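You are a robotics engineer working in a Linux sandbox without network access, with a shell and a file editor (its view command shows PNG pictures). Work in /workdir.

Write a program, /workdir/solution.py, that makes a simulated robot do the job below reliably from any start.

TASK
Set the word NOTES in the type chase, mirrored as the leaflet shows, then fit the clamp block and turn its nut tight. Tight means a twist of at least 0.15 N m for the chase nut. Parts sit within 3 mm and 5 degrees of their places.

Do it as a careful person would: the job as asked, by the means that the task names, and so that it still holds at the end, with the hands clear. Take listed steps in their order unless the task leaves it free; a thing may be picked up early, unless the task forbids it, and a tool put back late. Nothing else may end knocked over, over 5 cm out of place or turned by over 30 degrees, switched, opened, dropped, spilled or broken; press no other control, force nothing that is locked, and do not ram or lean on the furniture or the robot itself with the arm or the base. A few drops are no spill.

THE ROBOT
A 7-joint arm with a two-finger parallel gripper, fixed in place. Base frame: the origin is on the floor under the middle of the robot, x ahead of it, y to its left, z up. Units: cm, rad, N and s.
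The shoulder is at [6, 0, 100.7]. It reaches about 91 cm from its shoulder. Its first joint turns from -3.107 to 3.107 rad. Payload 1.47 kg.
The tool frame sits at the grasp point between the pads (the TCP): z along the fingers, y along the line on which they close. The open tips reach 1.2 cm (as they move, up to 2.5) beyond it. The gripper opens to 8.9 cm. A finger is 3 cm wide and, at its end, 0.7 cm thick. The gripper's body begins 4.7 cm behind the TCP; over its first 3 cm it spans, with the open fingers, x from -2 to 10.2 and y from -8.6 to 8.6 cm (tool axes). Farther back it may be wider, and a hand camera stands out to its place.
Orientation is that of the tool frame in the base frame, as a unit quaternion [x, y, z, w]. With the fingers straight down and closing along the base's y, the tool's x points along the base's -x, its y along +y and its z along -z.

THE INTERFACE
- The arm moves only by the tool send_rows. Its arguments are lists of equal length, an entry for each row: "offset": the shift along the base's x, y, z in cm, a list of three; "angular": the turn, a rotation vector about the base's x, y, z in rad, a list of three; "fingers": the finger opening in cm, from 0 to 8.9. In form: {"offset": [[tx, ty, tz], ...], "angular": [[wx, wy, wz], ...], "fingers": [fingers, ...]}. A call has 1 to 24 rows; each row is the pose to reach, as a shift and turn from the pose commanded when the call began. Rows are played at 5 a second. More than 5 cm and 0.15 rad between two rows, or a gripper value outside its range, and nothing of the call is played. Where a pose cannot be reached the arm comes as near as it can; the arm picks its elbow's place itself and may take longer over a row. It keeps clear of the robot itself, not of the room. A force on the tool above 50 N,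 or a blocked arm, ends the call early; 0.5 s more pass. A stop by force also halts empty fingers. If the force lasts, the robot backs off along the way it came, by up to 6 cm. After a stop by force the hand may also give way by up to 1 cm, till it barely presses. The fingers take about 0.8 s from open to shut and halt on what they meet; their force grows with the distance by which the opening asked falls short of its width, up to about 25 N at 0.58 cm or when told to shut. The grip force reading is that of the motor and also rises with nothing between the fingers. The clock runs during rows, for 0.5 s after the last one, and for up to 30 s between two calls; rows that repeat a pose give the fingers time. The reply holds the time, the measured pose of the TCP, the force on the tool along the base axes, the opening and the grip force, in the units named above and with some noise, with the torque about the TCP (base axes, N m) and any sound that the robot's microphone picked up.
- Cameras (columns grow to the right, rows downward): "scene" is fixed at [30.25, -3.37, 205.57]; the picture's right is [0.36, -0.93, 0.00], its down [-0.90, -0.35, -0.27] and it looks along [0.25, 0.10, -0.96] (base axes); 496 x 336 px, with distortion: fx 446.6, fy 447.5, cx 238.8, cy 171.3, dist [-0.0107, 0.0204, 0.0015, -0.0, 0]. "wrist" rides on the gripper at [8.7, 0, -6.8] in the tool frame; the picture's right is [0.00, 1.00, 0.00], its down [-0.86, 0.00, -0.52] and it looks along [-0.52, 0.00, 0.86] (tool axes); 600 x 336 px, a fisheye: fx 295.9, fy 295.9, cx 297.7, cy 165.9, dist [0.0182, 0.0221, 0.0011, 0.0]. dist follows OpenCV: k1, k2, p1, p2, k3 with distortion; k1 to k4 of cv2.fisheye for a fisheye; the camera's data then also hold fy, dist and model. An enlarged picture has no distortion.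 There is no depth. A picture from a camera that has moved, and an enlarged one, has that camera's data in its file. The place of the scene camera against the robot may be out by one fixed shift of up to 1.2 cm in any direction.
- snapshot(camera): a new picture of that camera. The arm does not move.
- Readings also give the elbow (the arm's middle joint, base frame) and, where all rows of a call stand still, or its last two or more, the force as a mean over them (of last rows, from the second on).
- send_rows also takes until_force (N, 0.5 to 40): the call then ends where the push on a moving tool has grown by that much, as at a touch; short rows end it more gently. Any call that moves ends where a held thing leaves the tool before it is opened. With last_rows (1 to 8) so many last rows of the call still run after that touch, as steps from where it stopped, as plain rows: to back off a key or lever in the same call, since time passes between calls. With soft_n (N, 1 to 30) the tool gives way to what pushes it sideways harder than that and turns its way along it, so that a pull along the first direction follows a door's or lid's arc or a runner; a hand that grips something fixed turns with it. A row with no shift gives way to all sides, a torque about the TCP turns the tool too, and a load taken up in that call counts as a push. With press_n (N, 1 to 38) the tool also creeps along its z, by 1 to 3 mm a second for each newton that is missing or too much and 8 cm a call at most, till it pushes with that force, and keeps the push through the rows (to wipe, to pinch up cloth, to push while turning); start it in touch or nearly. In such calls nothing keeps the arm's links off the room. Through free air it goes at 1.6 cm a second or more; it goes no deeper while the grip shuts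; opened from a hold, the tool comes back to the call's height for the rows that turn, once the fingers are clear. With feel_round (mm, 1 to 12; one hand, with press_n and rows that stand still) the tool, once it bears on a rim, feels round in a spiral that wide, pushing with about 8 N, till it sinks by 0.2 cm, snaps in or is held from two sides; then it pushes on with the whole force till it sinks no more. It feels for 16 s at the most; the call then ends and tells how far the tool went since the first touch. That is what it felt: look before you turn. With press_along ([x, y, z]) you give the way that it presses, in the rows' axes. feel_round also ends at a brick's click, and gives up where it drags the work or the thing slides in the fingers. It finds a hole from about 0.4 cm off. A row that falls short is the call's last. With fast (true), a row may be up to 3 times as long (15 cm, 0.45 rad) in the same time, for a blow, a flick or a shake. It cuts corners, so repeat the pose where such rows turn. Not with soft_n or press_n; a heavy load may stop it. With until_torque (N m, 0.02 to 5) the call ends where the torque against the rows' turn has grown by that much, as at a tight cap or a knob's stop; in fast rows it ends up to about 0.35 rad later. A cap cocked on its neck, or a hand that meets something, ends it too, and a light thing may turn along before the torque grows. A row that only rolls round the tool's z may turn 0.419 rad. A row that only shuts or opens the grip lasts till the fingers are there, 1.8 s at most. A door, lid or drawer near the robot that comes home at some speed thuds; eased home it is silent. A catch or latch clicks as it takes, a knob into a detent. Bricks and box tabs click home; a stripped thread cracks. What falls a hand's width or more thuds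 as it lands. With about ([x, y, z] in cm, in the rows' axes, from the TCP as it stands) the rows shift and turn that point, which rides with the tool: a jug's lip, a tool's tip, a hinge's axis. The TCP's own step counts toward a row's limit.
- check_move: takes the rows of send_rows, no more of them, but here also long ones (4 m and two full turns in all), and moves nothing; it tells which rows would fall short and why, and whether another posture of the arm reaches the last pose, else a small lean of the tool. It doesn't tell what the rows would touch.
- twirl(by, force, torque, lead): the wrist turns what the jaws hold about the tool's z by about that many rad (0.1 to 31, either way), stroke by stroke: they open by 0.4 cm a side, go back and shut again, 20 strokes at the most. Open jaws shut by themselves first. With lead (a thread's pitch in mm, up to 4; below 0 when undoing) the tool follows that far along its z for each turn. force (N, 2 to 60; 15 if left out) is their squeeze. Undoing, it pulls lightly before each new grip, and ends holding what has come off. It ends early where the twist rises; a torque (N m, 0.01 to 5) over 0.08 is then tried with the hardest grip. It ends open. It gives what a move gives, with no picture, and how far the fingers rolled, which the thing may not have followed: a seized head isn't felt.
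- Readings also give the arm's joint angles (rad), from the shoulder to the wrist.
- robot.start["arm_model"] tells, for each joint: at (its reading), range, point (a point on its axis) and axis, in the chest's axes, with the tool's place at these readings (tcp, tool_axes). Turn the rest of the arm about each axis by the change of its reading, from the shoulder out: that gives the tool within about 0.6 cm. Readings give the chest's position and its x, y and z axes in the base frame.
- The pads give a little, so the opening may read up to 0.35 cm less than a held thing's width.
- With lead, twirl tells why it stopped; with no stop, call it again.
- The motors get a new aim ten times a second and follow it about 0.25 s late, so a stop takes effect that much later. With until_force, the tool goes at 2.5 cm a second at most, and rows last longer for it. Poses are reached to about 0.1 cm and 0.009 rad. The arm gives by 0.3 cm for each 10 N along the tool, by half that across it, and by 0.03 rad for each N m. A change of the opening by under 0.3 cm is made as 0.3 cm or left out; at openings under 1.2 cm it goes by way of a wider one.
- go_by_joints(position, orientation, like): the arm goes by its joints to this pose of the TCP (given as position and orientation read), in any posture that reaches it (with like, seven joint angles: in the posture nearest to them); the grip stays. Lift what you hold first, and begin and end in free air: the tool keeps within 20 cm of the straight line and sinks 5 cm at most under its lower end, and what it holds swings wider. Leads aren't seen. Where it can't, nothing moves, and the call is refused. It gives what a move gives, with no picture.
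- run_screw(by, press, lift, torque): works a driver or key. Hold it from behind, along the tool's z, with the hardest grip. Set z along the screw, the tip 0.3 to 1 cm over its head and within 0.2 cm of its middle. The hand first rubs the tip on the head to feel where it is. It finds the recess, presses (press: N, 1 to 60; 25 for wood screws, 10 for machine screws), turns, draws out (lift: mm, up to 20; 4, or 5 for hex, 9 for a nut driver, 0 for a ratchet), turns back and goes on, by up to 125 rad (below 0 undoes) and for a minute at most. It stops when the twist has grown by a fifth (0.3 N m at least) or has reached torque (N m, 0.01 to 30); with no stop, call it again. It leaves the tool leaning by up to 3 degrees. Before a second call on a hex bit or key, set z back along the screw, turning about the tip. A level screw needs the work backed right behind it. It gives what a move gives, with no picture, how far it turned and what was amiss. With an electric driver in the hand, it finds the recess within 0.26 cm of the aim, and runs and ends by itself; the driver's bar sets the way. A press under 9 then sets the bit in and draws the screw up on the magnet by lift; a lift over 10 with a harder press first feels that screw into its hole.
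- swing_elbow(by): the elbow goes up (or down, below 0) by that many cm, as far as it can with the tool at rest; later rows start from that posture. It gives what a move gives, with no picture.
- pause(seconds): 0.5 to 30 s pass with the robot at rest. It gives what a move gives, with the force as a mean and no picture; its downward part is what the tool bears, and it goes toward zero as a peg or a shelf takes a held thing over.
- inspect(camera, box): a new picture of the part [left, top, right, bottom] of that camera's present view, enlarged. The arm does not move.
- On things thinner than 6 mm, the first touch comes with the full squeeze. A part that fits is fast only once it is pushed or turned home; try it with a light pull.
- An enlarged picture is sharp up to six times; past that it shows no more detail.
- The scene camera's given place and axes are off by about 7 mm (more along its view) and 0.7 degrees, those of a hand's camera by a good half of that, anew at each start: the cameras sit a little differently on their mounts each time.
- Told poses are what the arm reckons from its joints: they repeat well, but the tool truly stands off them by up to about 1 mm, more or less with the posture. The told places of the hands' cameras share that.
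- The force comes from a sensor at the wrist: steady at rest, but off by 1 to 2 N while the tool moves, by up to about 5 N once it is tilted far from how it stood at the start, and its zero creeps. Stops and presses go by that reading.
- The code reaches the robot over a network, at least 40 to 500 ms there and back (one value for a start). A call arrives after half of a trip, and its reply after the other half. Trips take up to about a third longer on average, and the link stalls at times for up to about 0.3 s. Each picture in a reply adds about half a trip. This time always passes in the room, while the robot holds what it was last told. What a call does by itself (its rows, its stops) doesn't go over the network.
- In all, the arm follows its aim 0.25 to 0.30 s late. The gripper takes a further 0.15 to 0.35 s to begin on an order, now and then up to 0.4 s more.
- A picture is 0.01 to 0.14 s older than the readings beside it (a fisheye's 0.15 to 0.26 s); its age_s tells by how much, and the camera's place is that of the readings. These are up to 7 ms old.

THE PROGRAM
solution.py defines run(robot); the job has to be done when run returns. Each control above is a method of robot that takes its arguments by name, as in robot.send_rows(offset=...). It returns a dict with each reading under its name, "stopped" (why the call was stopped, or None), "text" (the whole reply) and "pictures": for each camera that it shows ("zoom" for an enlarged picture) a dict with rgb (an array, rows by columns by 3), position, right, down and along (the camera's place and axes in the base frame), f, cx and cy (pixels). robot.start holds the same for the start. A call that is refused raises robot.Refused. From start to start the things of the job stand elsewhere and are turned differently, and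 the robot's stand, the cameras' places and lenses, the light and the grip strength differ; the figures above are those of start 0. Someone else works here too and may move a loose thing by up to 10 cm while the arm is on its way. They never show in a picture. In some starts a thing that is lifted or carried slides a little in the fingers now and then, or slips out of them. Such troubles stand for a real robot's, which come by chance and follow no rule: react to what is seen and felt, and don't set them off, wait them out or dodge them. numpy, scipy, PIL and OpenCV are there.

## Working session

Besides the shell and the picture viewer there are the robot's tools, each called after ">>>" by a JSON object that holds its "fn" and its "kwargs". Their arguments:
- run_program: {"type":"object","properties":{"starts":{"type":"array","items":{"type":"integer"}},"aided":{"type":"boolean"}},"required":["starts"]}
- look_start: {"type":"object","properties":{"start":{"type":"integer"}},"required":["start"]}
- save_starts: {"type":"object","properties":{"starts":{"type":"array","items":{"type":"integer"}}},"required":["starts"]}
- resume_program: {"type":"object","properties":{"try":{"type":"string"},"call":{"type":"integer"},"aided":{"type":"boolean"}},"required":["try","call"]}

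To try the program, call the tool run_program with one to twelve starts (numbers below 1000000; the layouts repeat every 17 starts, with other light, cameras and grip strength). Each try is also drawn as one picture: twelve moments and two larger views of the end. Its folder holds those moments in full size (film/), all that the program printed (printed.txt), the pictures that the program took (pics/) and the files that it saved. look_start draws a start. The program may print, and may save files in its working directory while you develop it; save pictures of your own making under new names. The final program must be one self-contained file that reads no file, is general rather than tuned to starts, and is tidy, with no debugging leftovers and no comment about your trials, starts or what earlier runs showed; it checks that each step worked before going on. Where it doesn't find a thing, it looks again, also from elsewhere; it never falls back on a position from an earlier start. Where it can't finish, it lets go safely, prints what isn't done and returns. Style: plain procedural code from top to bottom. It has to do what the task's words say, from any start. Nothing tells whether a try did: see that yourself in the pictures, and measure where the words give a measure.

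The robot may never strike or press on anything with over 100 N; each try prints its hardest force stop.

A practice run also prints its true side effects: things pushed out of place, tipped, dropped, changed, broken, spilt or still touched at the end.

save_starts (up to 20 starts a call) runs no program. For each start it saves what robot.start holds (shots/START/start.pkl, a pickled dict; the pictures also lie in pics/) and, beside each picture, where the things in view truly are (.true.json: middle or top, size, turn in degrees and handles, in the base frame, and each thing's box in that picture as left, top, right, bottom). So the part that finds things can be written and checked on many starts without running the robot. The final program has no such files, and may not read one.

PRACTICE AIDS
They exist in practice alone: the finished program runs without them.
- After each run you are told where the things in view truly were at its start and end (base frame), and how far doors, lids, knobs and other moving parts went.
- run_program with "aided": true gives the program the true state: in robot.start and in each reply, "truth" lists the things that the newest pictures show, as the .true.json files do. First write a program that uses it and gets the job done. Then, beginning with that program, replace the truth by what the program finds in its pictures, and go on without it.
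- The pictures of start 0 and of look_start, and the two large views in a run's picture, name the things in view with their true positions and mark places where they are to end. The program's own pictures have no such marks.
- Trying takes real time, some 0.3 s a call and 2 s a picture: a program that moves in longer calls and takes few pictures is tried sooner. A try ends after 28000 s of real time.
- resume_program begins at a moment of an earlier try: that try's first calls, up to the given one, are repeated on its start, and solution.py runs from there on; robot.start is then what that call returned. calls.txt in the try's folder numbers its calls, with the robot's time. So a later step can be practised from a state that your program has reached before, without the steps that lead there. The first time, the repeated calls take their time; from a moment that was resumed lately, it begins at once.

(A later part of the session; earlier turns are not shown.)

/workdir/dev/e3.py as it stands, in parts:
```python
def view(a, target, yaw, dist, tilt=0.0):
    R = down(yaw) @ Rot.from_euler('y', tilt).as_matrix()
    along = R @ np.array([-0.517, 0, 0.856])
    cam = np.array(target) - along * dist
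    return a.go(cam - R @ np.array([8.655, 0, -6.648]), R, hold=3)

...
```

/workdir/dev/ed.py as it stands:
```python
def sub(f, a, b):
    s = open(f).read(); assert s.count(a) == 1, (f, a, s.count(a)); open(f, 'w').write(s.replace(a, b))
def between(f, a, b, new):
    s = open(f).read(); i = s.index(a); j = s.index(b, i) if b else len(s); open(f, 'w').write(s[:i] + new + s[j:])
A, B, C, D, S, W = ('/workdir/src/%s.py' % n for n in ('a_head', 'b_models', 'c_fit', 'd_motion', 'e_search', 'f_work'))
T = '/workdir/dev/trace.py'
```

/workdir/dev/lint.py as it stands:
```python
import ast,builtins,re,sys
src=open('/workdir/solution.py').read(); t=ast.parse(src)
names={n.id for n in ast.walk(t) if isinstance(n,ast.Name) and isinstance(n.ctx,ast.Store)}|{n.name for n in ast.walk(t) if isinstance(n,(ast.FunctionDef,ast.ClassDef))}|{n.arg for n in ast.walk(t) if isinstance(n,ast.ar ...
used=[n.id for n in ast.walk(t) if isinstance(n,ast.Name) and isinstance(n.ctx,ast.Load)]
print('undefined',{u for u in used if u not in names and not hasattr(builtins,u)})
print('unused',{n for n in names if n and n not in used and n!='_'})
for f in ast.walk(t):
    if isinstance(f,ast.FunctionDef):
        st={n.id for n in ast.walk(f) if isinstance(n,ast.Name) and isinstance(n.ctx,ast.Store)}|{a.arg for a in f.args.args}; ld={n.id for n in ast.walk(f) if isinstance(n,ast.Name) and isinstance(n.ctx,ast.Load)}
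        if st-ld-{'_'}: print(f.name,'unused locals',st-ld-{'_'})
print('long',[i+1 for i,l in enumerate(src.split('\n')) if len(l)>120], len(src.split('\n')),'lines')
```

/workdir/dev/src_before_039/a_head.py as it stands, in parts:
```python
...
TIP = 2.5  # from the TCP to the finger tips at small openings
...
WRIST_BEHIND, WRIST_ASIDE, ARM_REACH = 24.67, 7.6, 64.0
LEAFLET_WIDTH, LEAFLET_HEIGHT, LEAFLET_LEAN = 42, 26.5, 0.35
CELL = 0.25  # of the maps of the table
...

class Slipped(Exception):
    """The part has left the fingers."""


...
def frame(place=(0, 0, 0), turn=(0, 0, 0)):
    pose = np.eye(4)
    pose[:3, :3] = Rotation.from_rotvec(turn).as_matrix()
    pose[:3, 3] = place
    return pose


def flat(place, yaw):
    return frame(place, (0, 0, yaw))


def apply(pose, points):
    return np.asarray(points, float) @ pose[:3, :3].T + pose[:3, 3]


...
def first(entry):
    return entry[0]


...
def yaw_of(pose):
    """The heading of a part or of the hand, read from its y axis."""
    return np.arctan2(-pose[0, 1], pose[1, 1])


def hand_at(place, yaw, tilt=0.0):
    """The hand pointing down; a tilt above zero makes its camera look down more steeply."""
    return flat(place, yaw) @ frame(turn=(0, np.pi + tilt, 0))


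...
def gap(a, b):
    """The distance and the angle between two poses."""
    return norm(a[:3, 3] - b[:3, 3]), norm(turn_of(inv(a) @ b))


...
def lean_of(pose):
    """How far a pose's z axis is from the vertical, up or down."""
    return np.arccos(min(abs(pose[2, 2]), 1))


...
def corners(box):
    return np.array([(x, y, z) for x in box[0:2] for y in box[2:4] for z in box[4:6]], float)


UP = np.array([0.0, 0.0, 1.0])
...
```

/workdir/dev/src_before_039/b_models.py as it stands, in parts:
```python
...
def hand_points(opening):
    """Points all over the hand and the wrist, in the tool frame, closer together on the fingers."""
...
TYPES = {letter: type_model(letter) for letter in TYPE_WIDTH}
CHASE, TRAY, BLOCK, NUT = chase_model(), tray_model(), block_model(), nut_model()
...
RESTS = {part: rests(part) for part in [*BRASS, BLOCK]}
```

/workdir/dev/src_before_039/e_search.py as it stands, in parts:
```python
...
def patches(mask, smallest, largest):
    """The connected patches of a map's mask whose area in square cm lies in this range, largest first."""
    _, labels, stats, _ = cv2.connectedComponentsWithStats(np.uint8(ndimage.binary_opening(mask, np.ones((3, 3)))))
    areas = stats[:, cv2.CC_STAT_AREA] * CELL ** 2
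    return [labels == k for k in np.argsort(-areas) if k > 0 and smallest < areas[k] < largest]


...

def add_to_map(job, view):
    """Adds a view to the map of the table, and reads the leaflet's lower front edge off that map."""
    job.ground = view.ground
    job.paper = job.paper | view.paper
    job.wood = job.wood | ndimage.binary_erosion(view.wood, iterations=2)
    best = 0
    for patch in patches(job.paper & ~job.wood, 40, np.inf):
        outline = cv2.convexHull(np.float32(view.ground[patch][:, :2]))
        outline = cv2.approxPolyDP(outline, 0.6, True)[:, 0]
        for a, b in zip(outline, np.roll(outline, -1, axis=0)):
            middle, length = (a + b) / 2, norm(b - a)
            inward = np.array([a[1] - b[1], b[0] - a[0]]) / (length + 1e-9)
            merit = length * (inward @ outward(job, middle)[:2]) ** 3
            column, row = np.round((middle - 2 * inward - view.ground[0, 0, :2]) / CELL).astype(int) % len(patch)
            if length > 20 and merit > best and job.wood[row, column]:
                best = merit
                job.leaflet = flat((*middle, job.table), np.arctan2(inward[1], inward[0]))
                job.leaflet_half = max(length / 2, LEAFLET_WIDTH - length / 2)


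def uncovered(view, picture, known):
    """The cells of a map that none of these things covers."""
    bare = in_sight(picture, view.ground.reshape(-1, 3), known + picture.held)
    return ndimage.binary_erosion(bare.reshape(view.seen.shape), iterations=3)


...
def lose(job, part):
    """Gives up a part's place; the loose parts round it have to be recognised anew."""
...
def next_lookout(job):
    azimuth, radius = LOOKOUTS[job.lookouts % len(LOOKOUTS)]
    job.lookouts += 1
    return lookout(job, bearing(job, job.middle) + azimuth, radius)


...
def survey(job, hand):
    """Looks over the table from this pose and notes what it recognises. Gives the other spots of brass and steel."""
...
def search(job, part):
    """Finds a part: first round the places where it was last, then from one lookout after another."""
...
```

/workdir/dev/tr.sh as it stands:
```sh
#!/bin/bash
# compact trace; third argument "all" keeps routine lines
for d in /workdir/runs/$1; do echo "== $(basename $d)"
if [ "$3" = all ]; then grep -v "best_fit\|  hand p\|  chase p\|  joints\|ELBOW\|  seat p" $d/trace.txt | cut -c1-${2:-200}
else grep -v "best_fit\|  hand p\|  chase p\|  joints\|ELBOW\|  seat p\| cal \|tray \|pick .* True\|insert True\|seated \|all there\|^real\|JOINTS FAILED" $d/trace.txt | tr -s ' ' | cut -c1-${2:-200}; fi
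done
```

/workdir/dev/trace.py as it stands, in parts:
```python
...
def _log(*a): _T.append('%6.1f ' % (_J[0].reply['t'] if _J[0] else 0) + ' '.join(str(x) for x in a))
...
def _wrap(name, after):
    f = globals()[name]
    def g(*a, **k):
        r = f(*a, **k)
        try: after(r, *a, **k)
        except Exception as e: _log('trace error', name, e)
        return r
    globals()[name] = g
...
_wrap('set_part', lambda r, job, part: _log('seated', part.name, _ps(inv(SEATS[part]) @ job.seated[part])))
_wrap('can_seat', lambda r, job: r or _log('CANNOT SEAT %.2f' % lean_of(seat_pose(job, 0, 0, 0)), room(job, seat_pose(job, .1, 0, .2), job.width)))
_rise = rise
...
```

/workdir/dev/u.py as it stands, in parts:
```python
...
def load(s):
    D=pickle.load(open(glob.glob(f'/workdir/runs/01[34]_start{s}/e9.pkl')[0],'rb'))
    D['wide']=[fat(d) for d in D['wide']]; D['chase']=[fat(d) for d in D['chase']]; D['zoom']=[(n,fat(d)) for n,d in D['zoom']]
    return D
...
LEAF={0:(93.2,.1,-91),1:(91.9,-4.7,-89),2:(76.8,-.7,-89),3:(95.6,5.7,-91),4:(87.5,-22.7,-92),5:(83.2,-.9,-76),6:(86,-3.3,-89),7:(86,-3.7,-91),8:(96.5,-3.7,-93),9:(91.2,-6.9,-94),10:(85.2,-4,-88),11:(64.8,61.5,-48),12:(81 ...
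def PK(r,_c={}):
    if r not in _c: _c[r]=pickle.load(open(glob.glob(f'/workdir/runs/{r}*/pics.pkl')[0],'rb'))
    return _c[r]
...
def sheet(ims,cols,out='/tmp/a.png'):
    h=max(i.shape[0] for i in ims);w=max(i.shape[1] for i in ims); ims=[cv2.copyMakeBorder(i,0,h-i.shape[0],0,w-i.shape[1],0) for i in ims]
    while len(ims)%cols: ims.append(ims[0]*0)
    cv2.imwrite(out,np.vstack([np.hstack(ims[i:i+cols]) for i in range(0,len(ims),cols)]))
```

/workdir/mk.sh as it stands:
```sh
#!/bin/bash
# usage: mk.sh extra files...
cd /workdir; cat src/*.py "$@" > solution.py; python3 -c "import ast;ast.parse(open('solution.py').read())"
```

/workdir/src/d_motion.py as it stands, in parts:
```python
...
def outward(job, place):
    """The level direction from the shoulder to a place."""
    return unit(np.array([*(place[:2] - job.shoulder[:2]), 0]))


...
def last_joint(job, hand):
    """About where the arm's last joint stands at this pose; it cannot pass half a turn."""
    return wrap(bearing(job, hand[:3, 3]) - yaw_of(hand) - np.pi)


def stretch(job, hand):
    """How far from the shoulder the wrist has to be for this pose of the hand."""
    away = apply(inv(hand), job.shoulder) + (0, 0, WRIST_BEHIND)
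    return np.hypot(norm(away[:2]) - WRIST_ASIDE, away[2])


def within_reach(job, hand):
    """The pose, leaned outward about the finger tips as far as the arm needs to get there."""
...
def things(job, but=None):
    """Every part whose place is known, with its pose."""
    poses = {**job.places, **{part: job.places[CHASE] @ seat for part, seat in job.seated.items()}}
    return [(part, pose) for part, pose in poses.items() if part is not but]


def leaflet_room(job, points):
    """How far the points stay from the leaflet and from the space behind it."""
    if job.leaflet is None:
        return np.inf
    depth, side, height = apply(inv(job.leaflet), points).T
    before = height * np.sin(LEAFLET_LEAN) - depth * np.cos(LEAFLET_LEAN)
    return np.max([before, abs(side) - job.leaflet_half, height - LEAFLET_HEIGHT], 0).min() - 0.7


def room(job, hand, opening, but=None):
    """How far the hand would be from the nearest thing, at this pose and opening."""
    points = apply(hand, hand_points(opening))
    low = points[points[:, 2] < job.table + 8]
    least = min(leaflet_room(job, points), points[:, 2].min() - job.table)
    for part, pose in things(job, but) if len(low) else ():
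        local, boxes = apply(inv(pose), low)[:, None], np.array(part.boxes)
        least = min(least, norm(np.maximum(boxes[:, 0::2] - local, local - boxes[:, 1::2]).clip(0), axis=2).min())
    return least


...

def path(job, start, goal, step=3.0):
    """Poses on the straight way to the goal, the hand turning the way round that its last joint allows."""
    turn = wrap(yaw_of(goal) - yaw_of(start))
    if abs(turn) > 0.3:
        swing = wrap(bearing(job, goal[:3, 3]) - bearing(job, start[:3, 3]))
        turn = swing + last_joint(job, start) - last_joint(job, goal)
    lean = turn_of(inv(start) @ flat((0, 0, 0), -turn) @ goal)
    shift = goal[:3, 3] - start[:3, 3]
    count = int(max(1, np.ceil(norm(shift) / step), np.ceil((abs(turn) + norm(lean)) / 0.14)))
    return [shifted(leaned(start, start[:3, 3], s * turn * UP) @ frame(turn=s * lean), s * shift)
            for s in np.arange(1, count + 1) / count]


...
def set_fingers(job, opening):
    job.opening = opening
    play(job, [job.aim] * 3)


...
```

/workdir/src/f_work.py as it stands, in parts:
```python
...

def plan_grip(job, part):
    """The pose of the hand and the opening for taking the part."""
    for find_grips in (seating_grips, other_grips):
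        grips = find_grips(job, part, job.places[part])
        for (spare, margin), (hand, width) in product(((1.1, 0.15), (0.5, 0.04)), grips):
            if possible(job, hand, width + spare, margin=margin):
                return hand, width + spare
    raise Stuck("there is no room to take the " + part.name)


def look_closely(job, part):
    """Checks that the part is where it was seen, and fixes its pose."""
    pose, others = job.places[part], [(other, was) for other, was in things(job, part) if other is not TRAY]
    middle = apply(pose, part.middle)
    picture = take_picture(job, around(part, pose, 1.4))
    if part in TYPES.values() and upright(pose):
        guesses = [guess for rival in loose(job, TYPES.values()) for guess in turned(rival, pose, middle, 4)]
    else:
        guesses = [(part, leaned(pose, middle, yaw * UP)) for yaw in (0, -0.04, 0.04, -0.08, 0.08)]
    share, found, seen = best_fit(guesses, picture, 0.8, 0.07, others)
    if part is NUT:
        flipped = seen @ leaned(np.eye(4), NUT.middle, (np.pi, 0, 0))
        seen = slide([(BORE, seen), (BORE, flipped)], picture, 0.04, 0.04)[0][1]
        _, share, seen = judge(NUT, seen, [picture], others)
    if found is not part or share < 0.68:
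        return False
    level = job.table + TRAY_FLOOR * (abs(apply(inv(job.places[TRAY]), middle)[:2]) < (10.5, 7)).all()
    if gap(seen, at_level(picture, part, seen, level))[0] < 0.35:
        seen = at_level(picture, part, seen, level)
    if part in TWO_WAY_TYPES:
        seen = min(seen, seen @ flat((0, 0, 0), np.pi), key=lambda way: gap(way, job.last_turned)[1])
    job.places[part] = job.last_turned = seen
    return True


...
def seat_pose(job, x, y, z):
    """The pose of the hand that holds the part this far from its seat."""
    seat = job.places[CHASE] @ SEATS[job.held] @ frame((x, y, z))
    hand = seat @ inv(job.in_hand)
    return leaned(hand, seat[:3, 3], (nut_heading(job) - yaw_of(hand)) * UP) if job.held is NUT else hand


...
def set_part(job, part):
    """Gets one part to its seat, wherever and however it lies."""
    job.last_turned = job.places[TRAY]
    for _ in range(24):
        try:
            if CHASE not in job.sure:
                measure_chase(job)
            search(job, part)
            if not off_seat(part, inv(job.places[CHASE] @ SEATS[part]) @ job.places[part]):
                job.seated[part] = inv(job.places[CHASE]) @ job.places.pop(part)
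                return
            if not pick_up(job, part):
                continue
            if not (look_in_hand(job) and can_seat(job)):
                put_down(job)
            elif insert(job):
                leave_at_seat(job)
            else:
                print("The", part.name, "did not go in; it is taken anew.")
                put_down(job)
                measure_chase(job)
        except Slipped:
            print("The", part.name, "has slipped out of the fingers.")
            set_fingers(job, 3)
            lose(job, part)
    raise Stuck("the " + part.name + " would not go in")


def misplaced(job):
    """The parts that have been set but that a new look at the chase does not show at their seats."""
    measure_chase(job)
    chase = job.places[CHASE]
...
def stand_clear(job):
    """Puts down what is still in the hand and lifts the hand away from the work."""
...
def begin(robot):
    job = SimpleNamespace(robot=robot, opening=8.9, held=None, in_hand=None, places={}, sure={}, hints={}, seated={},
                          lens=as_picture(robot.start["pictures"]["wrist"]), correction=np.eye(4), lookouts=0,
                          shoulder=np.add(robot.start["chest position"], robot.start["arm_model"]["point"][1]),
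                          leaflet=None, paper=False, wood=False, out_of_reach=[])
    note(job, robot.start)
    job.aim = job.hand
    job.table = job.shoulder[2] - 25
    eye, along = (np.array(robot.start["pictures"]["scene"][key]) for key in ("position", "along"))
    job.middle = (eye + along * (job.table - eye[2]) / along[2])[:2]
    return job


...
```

```bash
cd /workdir && cat > dev/w2.py <<'E'
exec(open('/workdir/dev/u.py').read())
import re
for f in sorted(glob.glob('/workdir/runs/03[129]_*/pics.pkl')+glob.glob('/workdir/runs/040_*/pics.pkl')):
    s=int(re.search(r'start(\d+)',f).group(1)); x,y,a=LEAF[s%17]; T=flat((x,y,74),np.radians(a+90))
    P=pickle.load(open(f,'rb')); last=None; out=[]
    for d in P:
        l,h=d['leaflet']
        if l is not None:
            e=(inv(T)@l)[:2,3]; k=(round(float(e[1]+h-21),1),round(float(-e[1]+h-21),1),round(float(e[0]),1))
            if k!=last: out.append(k); last=k
    print(f.split('/')[3], s%17, ' '.join('%.1f/%.1f(%.1f)'%k for k in (out if len(out)<6 else out[:4]+out[-2:])))
E
python3 dev/w2.py
```

```text
031_start38 4 -0.1/0.1(-9.0) -0.1/0.6(-9.2)
031_start42 8 17.3/0.7(-9.5) 0.2/0.7(-9.6) 4.2/0.7(-9.7) 4.2/0.2(-9.7) 0.2/0.2(-9.6)
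031_start43 9 0.1/1.5(-9.3) 0.1/0.3(-9.3) 0.1/3.0(-9.3)
031_start44 10 0.5/0.0(-8.9) 0.5/-0.0(-9.1)
031_start45 11 0.6/0.7(-9.4) 0.3/0.3(-9.4) 0.3/1.2(-9.5) 0.3/0.3(-9.4)
031_start46 12 0.5/0.7(-9.4) 0.8/-0.5(-9.2)
031_start47 13 0.3/0.2(-9.3) 0.3/0.2(-9.5)
031_start48 14 0.7/0.0(-9.3) 0.2/0.0(-9.2)
031_start49 15 0.2/0.0(-9.5) 0.2/0.5(-9.8) 0.2/1.3(-9.6)
031_start50 16 0.6/0.1(-9.3) 0.6/1.9(-9.4)
031_start51 0 -0.2/2.0(-8.8) -0.2/0.2(-8.8) 0.5/0.2(-8.7) -0.2/4.5(-9.1) 1.0/4.5(-9.4) 0.8/4.5(-9.4)
032_start10 10 1.8/-0.1(-9.3) 0.3/-0.3(-9.4)
032_start13 13 0.3/0.2(-9.3) 0.3/1.7(-9.4) 0.3/-0.3(-9.2)
032_start14 14 0.1/0.2(-9.2) 0.1/-0.0(-9.4) 0.1/0.5(-9.2)
032_start15 15 0.5/0.3(-9.2) 0.5/0.0(-9.2) 0.5/3.0(-9.3) 0.5/2.5(-9.3)
032_start16 16 0.3/0.2(-9.3) 0.3/0.2(-9.5) 0.1/0.2(-9.5) 0.4/-0.1(-9.3)
032_start2 2 0.4/0.1(-9.2) 0.4/-0.1(-9.2) 0.4/0.6(-9.4) 0.4/0.6(-9.5)
032_start7 7 -0.0/0.3(-9.1) 1.0/0.3(-9.2) 0.2/0.3(-9.2) 0.2/0.0(-9.2) 0.2/2.8(-9.3) -0.0/0.3(-9.1)
032_start9 9 0.0/0.1(-9.0) 0.6/0.1(-8.9)
039_start105 3 -0.1/16.6(-9.1) -0.1/0.1(-9.0) 0.4/0.1(-9.0)
039_start112 10 0.1/-0.0(-9.0) 0.0/4.7(-9.1) 0.6/-0.0(-8.9)
039_start113 11 0.8/-0.0(-9.2) 0.8/-0.6(-8.9) 1.1/-0.0(-9.2) 3.3/-0.0(-9.3)
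039_start116 14 0.8/0.4(-9.8) 0.8/-0.1(-9.9) 0.5/-0.1(-9.9) 1.3/-0.1(-10.1)
040_start11 11 0.6/0.2(-9.6) 0.6/1.1(-9.7)
040_start13 13 0.3/-0.0(-9.3) 0.3/0.5(-9.4)
040_start14 14 0.1/0.2(-9.2) 1.8/-0.1(-9.4) 0.1/0.5(-9.2)
040_start2 2 0.4/0.1(-9.2) 0.4/-0.1(-9.2) 0.4/0.4(-9.4)
040_start4 4 0.1/0.4(-9.4) 0.4/-0.1(-9.3)
040_start7 7 -0.0/0.3(-9.1) 0.5/0.3(-9.2) 0.5/1.0(-9.3) 0.2/1.0(-9.3)
```

```bash
cd /workdir && grep -n "room(job" src/*.py dev/trace.py | cut -c1-170 && python3 - <<'E'
exec(open('/workdir/dev/ed.py').read())
sub(A, '''class Slipped(Exception):''', '''class Cramped(Stuck):
    """There is no room for the fingers round a part."""


class Slipped(Exception):''')
between(D, "def room(job, hand, opening, but=None):", "def path(job, start", '''def room(job, points, but=None):
    """How far the points stay from the table and from the nearest part."""
    low, least = points[points[:, 2] < job.table + 8], points[:, 2].min() - job.table
    for part, pose in things(job, but) if len(low) else ():
        local, boxes = apply(inv(pose), low)[:, None], np.array(part.boxes)
        least = min(least, norm(np.maximum(boxes[:, 0::2] - local, local - boxes[:, 1::2]).clip(0), axis=2).min())
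    return least


def possible(job, hand, opening, but=None, margin=0.1):
    """Whether the arm can take this pose with the hand and the wrist clear of everything.

    A margin below zero uses up some of the allowance round the leaflet, and nothing else.
    """
    pointing_out = hand[:3, 2] @ outward(job, hand[:3, 3])
    wrist_height = apply(hand, (0, 0, -WRIST_BEHIND))[2] - job.table - WRIST_ASIDE * max(pointing_out, 0)
    if not (stretch(job, hand) < ARM_REACH + 0.3 and abs(last_joint(job, hand)) < 2.85
            and pointing_out > -0.45 and wrist_height > 11
            and not any(np.less(gap(hand, missed), (7, 0.2)).all() for missed in job.out_of_reach)):
        return False
    points = apply(hand, hand_points(opening))
    return leaflet_room(job, points) > margin and room(job, points, but) > max(margin, 0.02)


''')
sub(D, "height - LEAFLET_HEIGHT], 0).min() - 0.7", "height - LEAFLET_HEIGHT], 0).min() - LEAFLET_ALLOWANCE")
sub(A, "LEAFLET_WIDTH, LEAFLET_HEIGHT, LEAFLET_LEAN = 42, 26.5, 0.35", "LEAFLET_WIDTH, LEAFLET_HEIGHT, LEAFLET_LEAN, LEAFLET_ALLOWANCE = 42, 26.5, 0.35, 0.7")
sub(D, '''    return np.max([before, abs(side) - job.leaflet_half, height - LEAFLET_HEIGHT], 0).min() - LEAFLET_ALLOWANCE''',
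 '''    return np.max([before, abs(side) - job.leaflet_half, height - LEAFLET_HEIGHT], 0).min() - LEAFLET_ALLOWANCE''')
between(S, "def add_to_map(job, view):", "def uncovered(", '''def add_to_map(job, view):
    """Adds a view to the map of the table, and keeps the reading of the leaflet's front edge that fits its width best."""
    job.ground = view.ground
    job.paper = job.paper | view.paper
    job.wood = job.wood | ndimage.binary_erosion(view.wood, iterations=2)
    edges = [(0, np.inf, None)]
    for patch in patches(job.paper & ~job.wood, 40, np.inf):
        outline = cv2.convexHull(np.float32(view.ground[patch][:, :2]))
        outline = cv2.approxPolyDP(outline, 0.6, True)[:, 0]
        for a, b in zip(outline, np.roll(outline, -1, axis=0)):
            middle, length = (a + b) / 2, norm(b - a)
            inward = np.array([a[1] - b[1], b[0] - a[0]]) / (length + 1e-9)
            column, row = np.round((middle - 2 * inward - view.ground[0, 0, :2]) / CELL).astype(int) % len(patch)
            if length > 20 and job.wood[row, column]:
                edges.append((length * (inward @ outward(job, middle)[:2]) ** 3,
                              max(length / 2, LEAFLET_WIDTH - length / 2),
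                              flat((*middle, job.table), np.arctan2(inward[1], inward[0]))))
    _, half, pose = max(edges, key=first)
    if half < job.leaflet_half:
        job.leaflet, job.leaflet_half = pose, half


''')
sub(S, '''"""Adds a view to the map of the table, and keeps the reading of the leaflet's front edge that fits its width best."""''',
       '''"""Adds a view to the map, and keeps the reading of the leaflet's lower front edge that best fits its width."""''')
sub(W, "leaflet=None, paper=False", "leaflet=None, leaflet_half=np.inf, paper=False")
between(W, "def plan_grip(job, part):", "def look_closely(", '''def rough_grips(job, part, pose):
    """Ways to take a part that lies askew from above, by whatever edges it turns to the pads; the deepest first."""
    middle, solid = apply(pose, part.middle), apply(pose, corners(part.boxes[0]))
    yaws = [np.arctan2(-x, y) + turn for x, y, z in pose[:3, :3].T if abs(z) < 0.9 for turn in (0, np.pi)]
    hands = [within_reach(job, hand_at(middle + (TIP - depth) * UP, yaw) @ frame((aside, 0, 0)))
             for depth, aside, yaw in product(np.arange(0.9, -0.5, -0.15), (0, -0.6, 0.6, -1.2, 1.2), yaws)]
    return [(hand, np.ptp(apply(inv(hand), solid)[:, 1])) for hand in hands]


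def plan_grip(job, part):
    """The pose of the hand and the opening for taking the part, with as much room as there is."""
    for find_grips, margins in ((seating_grips, (0.15, 0.04)), (other_grips, (0.15, 0.04, -0.3, -0.7)),
                                (rough_grips, (0.04,))):
        for margin, (hand, width) in product(margins, find_grips(job, part, job.places[part])):
            opening = width + (1.1 if margin > 0.1 else 0.5)
            if possible(job, hand, opening, margin=margin):
                return hand, opening
    raise Cramped("there is no room to take the " + part.name)


''')
sub(W, '''    job.last_turned = job.places[TRAY]
    for _ in range(24):''', '''    job.last_turned, second_looks = job.places[TRAY], 2
    for _ in range(24):''')
sub(W, '''            set_fingers(job, 3)
            lose(job, part)
''', '''            set_fingers(job, 3)
            lose(job, part)
        except Cramped:
            if not second_looks:
                raise
            second_looks -= 1
            lose(job, part)
''')
sub(T, "room(job, seat_pose(job, .1, 0, .2), job.width)", "room(job, apply(seat_pose(job, .1, 0, .2), hand_points(job.width)))")
open(T,'a').write('''
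_wrap('rough_grips', lambda r, job, part, pose: _log('ROUGH', part.name, len(r)))
''')
E
./mk.sh && python3 dev/lint.py; cat > dev/w3.py <<'E'
exec(open('/workdir/dev/u.py').read())
byname={p.name:p for p in [CHASE,TRAY,*RESTS]}
def mk(d): return SimpleNamespace(places={byname[n]:q for n,q in d['things']},seated={},table=d['table'],leaflet=d['leaflet'][0],leaflet_half=d['leaflet'][1],shoulder=np.array([6,0,100.7]),out_of_reach=[])
job=mk(PK('040_start11')[-1])
for half in (21,21.4,21.8,22.2,22.6):
    job.leaflet_half=half; t=time.time()
    try: h,o=plan_grip(job,NUT); print(half,lean_of(h),np.degrees(yaw_of(h)),o,leaflet_room(job,apply(h,hand_points(o))),time.time()-t)
    except Stuck as e: print(half,e,time.time()-t)
d=PK('040_start13')[-1]; job=mk(d); E_=TYPES['E']
z=np.array([.66,0,.75]); z/=norm(z); x=np.array([0,-1.,0]); R=np.eye(4); R[:3,:3]=np.c_[x,np.cross(z,x),z]; R[:3,3]=np.array([61.03,3.1,77.63])-R[:3,:3]@E_.middle
job.places[E_]=R; print(R[2], job.table)
t=time.time()
try: h,o=plan_grip(job,E_); print(h,o,time.time()-t, apply(h,(0,0,TIP)))
except Stuck as e: print(e)
sheet([p['rgb'][:,:,::-1].astype('u1') for p in PK('040_start13')[-3:]],3)
print(d['things'], d['leaflet'])
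E
python3 dev/w3.py; tail -8 runs/040_start13/calls.txt; grep " cal " runs/040_start13/trace.txt
```

```text
src/d_motion.py:47:def leaflet_room(job, points):
src/d_motion.py:56:def room(job, hand, opening, but=None):
src/d_motion.py:60:    least = min(leaflet_room(job, points), points[:, 2].min() - job.table)
src/d_motion.py:74:            and room(job, hand, opening, but) > margin)
src/d_motion.py:171:               key=lambda way: min(-0.3, *(leaflet_room(job, apply(pose, points)) for pose in way)))
dev/trace.py:46:_wrap('can_seat', lambda r, job: r or _log('CANNOT SEAT %.2f' % lean_of(seat_pose(job, 0, 0, 0)), room(job, seat_pose(job, .1, 0, .2), job.width)))
undefined set()
unused {'run', 'tangent'}
long [] 1692 lines
21 0.9499999999999998 -112.50000000688564 3.5800000000000005 0.3072247955077134 0.49512171745300293
21.4 0.9499999999999998 -112.50000000688564 2.9800000000000004 0.1096021061869108 0.6718683242797852
21.8 0.9499999999999998 -112.50000000688564 2.9800000000000004 -0.26041514877768246 0.8463091850280762
22.2 0.9499999999999998 -112.50000000688564 2.9800000000000004 -0.660415148777681 1.0364060401916504
22.6 there is no room to take the nut 1.727656602859497
[ 0.    -0.661  0.751 76.804] 74.01097177040049
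[[-0.    1.    0.   61.03]
 [ 1.    0.   -0.    3.1 ]
 [-0.    0.   -1.   79.98]
 [ 0.    0.    0.    1.  ]] 3.3572156454080115 3.679374933242798 [61.03  3.1  77.48]
[('chase', array([[ 0.002,  1.   , -0.   , 60.829],
       [-1.   ,  0.002, -0.   , -1.986],
       [-0.   ,  0.   ,  1.   , 74.012],
       [ 0.   ,  0.   ,  0.   ,  1.   ]])), ('tray', array([[-0.19 ,  0.982,  0.   , 59.248],
       [-0.982, -0.19 ,  0.   , 25.037],
       [ 0.   ,  0.   ,  1.   , 74.011],
       [ 0.   ,  0.   ,  0.   ,  1.   ]])), ('type T', array([[-0.185,  0.983, -0.   , 63.205],
       [-0.983, -0.185,  0.   , 29.691],
       [ 0.   ,  0.   ,  1.   , 74.51 ],
       [ 0.   ,  0.   ,  0.   ,  1.   ]])), ('type M', array([[-0.184,  0.983, -0.   , 56.3  ],
       [-0.983, -0.184,  0.   , 28.462],
       [ 0.   ,  0.   ,  1.   , 74.532],
       [ 0.   ,  0.   ,  0.   ,  1.   ]])), ('clamp block', array([[ 1.   ,  0.003, -0.   , 47.611],
       [-0.003,  1.   ,  0.   ,  2.327],
       [ 0.   , -0.   ,  1.   , 74.063],
       [ 0.   ,  0.   ,  0.   ,  1.   ]])), ('type H', array([[ 0.185, -0.983, -0.   , 62.269],
       [ 0.983,  0.185,  0.   , 24.683],
       [-0.   , -0.   ,  1.   , 74.572],
       [ 0.   ,  0.   ,  0.   ,  1.   ]])), ('type O', array([[ 0.183, -0.983, -0.   , 55.364],
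       [ 0.983,  0.183,  0.   , 23.485],
       [-0.   , -0.   ,  1.   , 74.51 ],
       [ 0.   ,  0.   ,  0.   ,  1.   ]])), ('nut', array([[ 1.   ,  0.   , -0.   , 67.926],
       [-0.   ,  1.   ,  0.   ,  2.144],
       [ 0.   , -0.   ,  1.   , 74.061],
       [ 0.   ,  0.   ,  0.   ,  1.   ]])), ('type N', array([[-0.182,  0.983, -0.   , 54.43 ],
       [-0.983, -0.182,  0.   , 18.626],
       [ 0.   ,  0.   ,  1.   , 74.481],
       [ 0.   ,  0.   ,  0.   ,  1.   ]])), ('type S', array([[-0.004,  1.   , -0.   , 60.783],
       [-1.   , -0.004, -0.   ,  4.981],
       [-0.   ,  0.   ,  1.   , 76.411],
       [ 0.   ,  0.   ,  0.   ,  1.   ]]))] (array([[ 1.   ,  0.024,  0.   , 73.089],
       [-0.024,  1.   , -0.   , -2.577],
       [-0.   ,  0.   ,  1.   , 74.011],
       [ 0.   ,  0.   ,  0.   ,  1.   ]]), np.float32(21.36894))
152 302.0 s go_by_joints
153 303.7 s send_rows
154 304.0 s inspect
155 308.4 s send_rows
156 308.5 s inspect
157 312.8 s send_rows
158 313.0 s inspect
159 344.5 s send_rows
  15.7 cal True [ 0.51  0.01 -0.55] [0.  0.1 0.2]
  76.5 chase [60.84 -1.97 74.01] [ -0.   0. -90.] cal [ 0.51  0.11 -0.58] [0.5 0.1 0.2]
```

View /tmp/a.png

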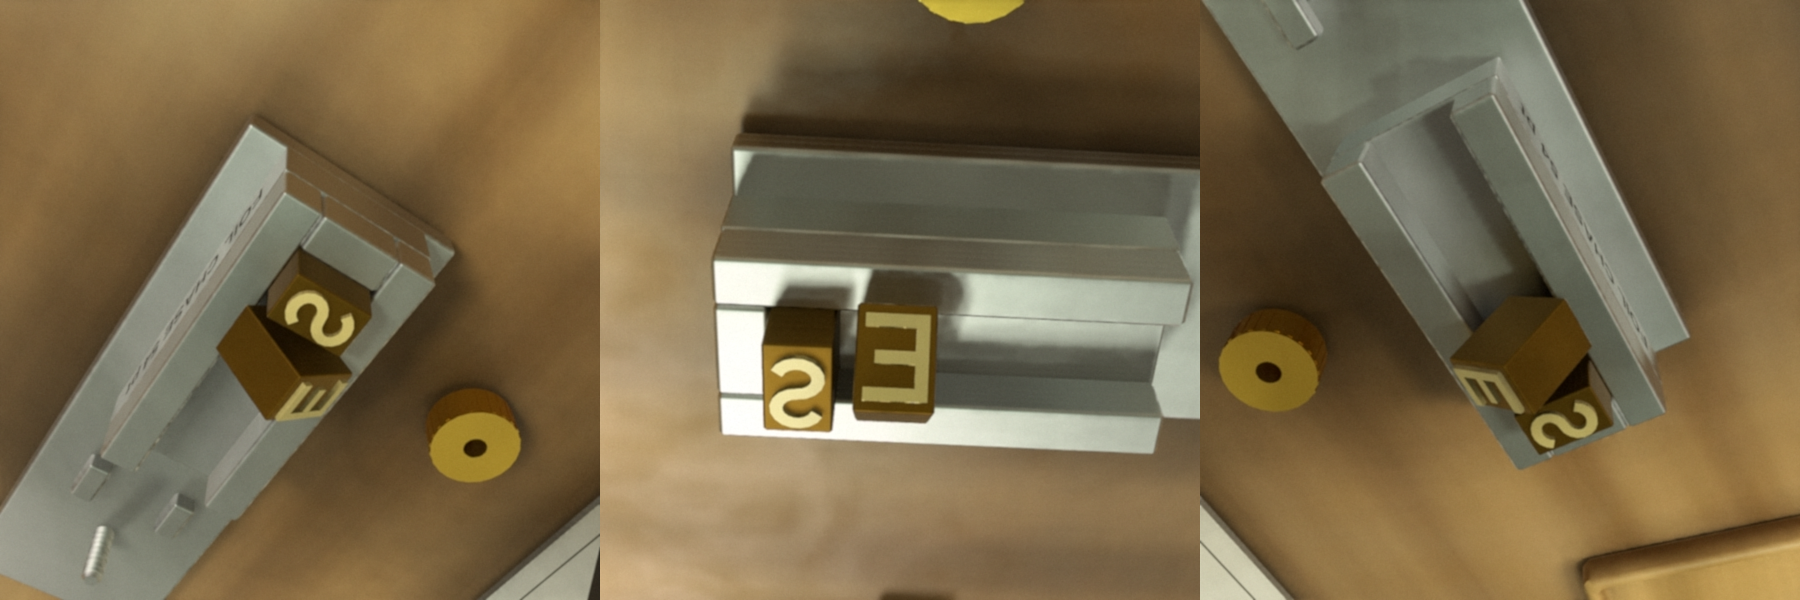

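```bash
cd /workdir && python3 - <<'E'
exec(open('/workdir/dev/u.py').read())
d=PK('040_start13')[-1]
open('/workdir/dev/wedge.py','w').write('''
# ---- dev: resume with the E wedged on the channel
_things = %r
def _run(robot):
    class P:
        start = dict(robot.start)
        def __getattr__(s, n): return getattr(robot, n)
    P.start['arm_model'] = {'point': [None, [6, 0, 0]]}
    P.start['pictures'] = {c: robot.snapshot(camera=c)['pictures'][c] for c in ('wrist', 'scene')}
    job = begin(P()); job.table = 74.01
    by = {p.name: p for p in [CHASE, TRAY, *RESTS]}
    job.places = {by[n]: np.array(q) for n, q in _things}; job.sure = {CHASE: 1}
    job.seated[TYPES['S']] = inv(job.places[CHASE]) @ job.places.pop(TYPES['S'])
    job.correction = frame((.51, .11, -.58), np.radians((.5, .1, .2)))
    for _ in range(3): survey(job, next_lookout(job))
    job.hints[TYPES['E']] = [np.array([61, 3.2, 77.8])]
    set_part(job, TYPES['E']); print(misplaced(job)); stand_clear(job)
''' % [(n,q.tolist()) for n,q in d['things']])
E
./mk.sh dev/trace.py dev/wedge.py
```

```text
(no output)
```

>>> {"fn": "resume_program", "kwargs": {"try": "040_start13", "call": 157}}

```text
start 13: the program ran to its end; ended at 490 s after 85 calls; force stops 0; side effects: none; picture: runs/041_start13/film.png
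truly, at the start (base frame, cm): letter s type middle [61.2, 20.0, 75.7], turned -101.0 degrees; letter e type middle [57.1, 33.5, 75.7], turned -101.0 degrees; letter t type middle [63.1, 29.8, 75.7], turned -101.0 degrees; letter o type middle [55.2, 23.7, 75.7], turned -101.0 degrees; letter n type middle [54.3, 18.8, 75.7], turned -101.0 degrees; clamp block middle [47.4, 2.4, 75.5], turned 0.0 degrees; chase nut middle [67.8, 2.2, 74.7], turned -165.0 degrees; type chase middle [60.8, -2.0, 75.8], turned -90.0 degrees; letter m type middle [56.2, 28.6, 75.7], turned -101.0 degrees; type tray middle [58.9, 25.5, 74.5], turned -101.0 degrees; letter h type middle [62.2, 24.9, 75.7], turned -101.0 degrees
truly, at the end (base frame, cm): letter s type middle [60.8, 4.9, 77.6], turned -90.0 degrees; letter e type middle [60.8, 3.5, 77.6], turned -90.0 degrees; letter t type middle [63.1, 29.8, 75.7], turned -101.0 degrees; letter o type middle [55.2, 23.7, 75.7], turned -101.0 degrees; letter n type middle [54.3, 18.8, 75.7], turned -101.0 degrees; clamp block middle [47.4, 2.4, 75.5], turned 0.0 degrees; chase nut middle [67.8, 2.2, 74.7], turned -165.0 degrees; type chase middle [60.8, -2.0, 75.8], turned -90.0 degrees; leaflet middle [82.5, -2.8, 87.3], turned -92.0 degrees; letter h type middle [62.2, 24.9, 75.7], turned -101.0 degrees; type tray middle [58.9, 25.5, 74.5], turned -101.0 degrees; letter m type middle [56.2, 28.6, 75.7], turned -101.0 degrees
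[]
```

```bash
cd /workdir && dev/tr.sh '041_*' 220 all
```

```text
== 041_start13
 378.2   ANYWAY [18, 19, 20] type E [61.09  3.3  74.31] 0.91 mid [60.98  3.12 77.85] up [ 0.01 -0.66  0.75] z [0.66 0.   0.75]
 406.1   GRIP type E lean 0.25 roll 0.00 2.46
 414.8 pick type E True 1.4
 414.8 CANNOT SEAT 0.47 0.0
 428.5 PUT DOWN [ 59.83 -26.04  80.71] lean 0.47 [-0.569, 0.668, -0.04, 1.604, 0.588, 1.019, -2.107]
 442.9 pick type E True 1.88
 461.1 insert True [ 0.04 -0.04  0.1 ]
 464.5 seated type E [ 0.11 -0.01 -0.  ] [-0.  -0.  -0.3]
 476.4 chase [60.84 -1.97 73.99] [ -0.   0. -90.] cal [ 0.51  0.12 -0.58] [0.5 0.1 0.2]
 486.8 all there []
real 198 s
```

```bash
cd /workdir && cat > dev/wedge2.py <<'E'

_og = other_grips
def other_grips(job, part, pose):
    return [] if norm(pose[:2, 3] - (61, 3)) < 3 else _og(job, part, pose)
E
./mk.sh dev/trace.py dev/wedge.py dev/wedge2.py
```

```text
(no output)
```

>>> {"fn": "resume_program", "kwargs": {"try": "040_start13", "call": 157}}

```text
start 13: the program ran to its end; ended at 607 s after 135 calls; force stops 0; side effects: none; picture: runs/042_start13/film.png
truly, at the start (base frame, cm): letter s type middle [61.2, 20.0, 75.7], turned -101.0 degrees; letter e type middle [57.1, 33.5, 75.7], turned -101.0 degrees; letter t type middle [63.1, 29.8, 75.7], turned -101.0 degrees; letter o type middle [55.2, 23.7, 75.7], turned -101.0 degrees; letter n type middle [54.3, 18.8, 75.7], turned -101.0 degrees; clamp block middle [47.4, 2.4, 75.5], turned 0.0 degrees; chase nut middle [67.8, 2.2, 74.7], turned -165.0 degrees; type chase middle [60.8, -2.0, 75.8], turned -90.0 degrees; letter m type middle [56.2, 28.6, 75.7], turned -101.0 degrees; type tray middle [58.9, 25.5, 74.5], turned -101.0 degrees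; letter h type middle [62.2, 24.9, 75.7], turned -101.0 degrees
truly, at the end (base frame, cm): letter s type middle [60.8, 4.9, 77.6], turned -90.0 degrees; letter e type middle [60.8, 3.5, 77.6], turned -90.0 degrees; letter t type middle [63.1, 29.8, 75.7], turned -101.0 degrees; letter o type middle [55.2, 23.7, 75.7], turned -101.0 degrees; letter n type middle [54.3, 18.8, 75.7], turned -101.0 degrees; clamp block middle [47.4, 2.4, 75.5], turned 0.0 degrees; chase nut middle [67.8, 2.2, 74.7], turned -165.0 degrees; type chase middle [60.8, -2.0, 75.8], turned -90.0 degrees; leaflet middle [82.5, -2.8, 87.3], turned -92.0 degrees; letter h type middle [62.2, 24.9, 75.7], turned -101.0 degrees; type tray middle [58.9, 25.5, 74.5], turned -101.0 degrees; letter m type middle [56.2, 28.6, 75.7], turned -101.0 degrees
The type E is not where it was seen.
[]
```

```bash
cd /workdir && dev/tr.sh '042_*' 220 all
```

```text
== 042_start13
 375.6   ANYWAY [17, 18, 19] type E [61.09  3.3  74.31] 0.73 mid [61.21  3.1  77.46] up [ 0.03 -0.66  0.75] z [0.66 0.01 0.75]
 375.6   ANYWAY [17, 18, 19] type E [61.09  3.3  74.31] 0.91 mid [60.99  3.13 77.87] up [ 0.01 -0.66  0.75] z [0.66 0.   0.75]
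 375.6 ROUGH type E 300
 413.0 ROUGH type E 300
 421.0 pick type E True 2.88
 421.0   SLID p21 [0.54 0.54 0.49 0.49 0.65 0.65 0.68] [0. 0. 0.] [ 0.  0. -0.] 2.88
 433.8 PUT DOWN [ 60.44 -24.68  79.96] lean 0.07 [-0.272, 0.595, -0.185, 1.745, 0.195, 0.757, -1.71]
 437.1 pick type E False 3.88
 465.0   ANYWAY [26, 27, 28] type E [ 61.59 -25.2   74.31] 0.94 mid [ 61.2  -25.02  74.73] up [ 0.   -1.    0.01] z [ 0.91 -0.41  0.01]
 494.9 pick type E True 1.4
 494.9 CANNOT SEAT 1.57 -3.1549949394060093
 509.1 PUT DOWN [ 58.58 -24.57  79.4 ] lean 0.01 [-0.661, 0.595, 0.26, 1.761, -0.206, 0.808, -1.433]
 509.1   GRIP type E lean 0.50 roll 0.00 2.46
 513.8   GRIP type E lean 0.50 roll 0.00 2.46
 522.2 pick type E True 1.4
 522.2 CANNOT SEAT 1.07 0.0
 531.4 CARRY type E wide True [-0.3  0.7  0.1  1.6 -0.6  1.  -1. ] -> [-1.   1.   0.3  1.4  0.8  1.4 -2.3]
 537.1 PUT DOWN [ 57.53 -26.84  79.47] lean 1.07 [-1.002, 0.951, 0.26, 1.403, 0.778, 1.381, -2.328]
 554.8 pick type E True 1.88
 565.3   RETRY [0.29 0.02 1.06]
 578.0 insert True [ 0.2  -0.1   0.07]
 581.5 seated type E [ 0.12 -0.05  0.  ] [-0.  -0.   0.1]
 593.3 chase [60.84 -1.95 74.01] [ -0.   0. -90.] cal [ 0.51  0.11 -0.58] [0.5 0.1 0.2]
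 603.8 all there []
real 364 s
```

```bash
cd /workdir && ./mk.sh && python3 dev/lint.py && md5sum solution.py && grep -c "dev\b\|pickle\|_log" solution.py; cp solution.py dev/candidate_043.py
```

```text
undefined set()
unused {'run', 'tangent'}
long [] 1692 lines
8f8b734ad1932c222a83afe8cbecdc27  solution.py
0
```

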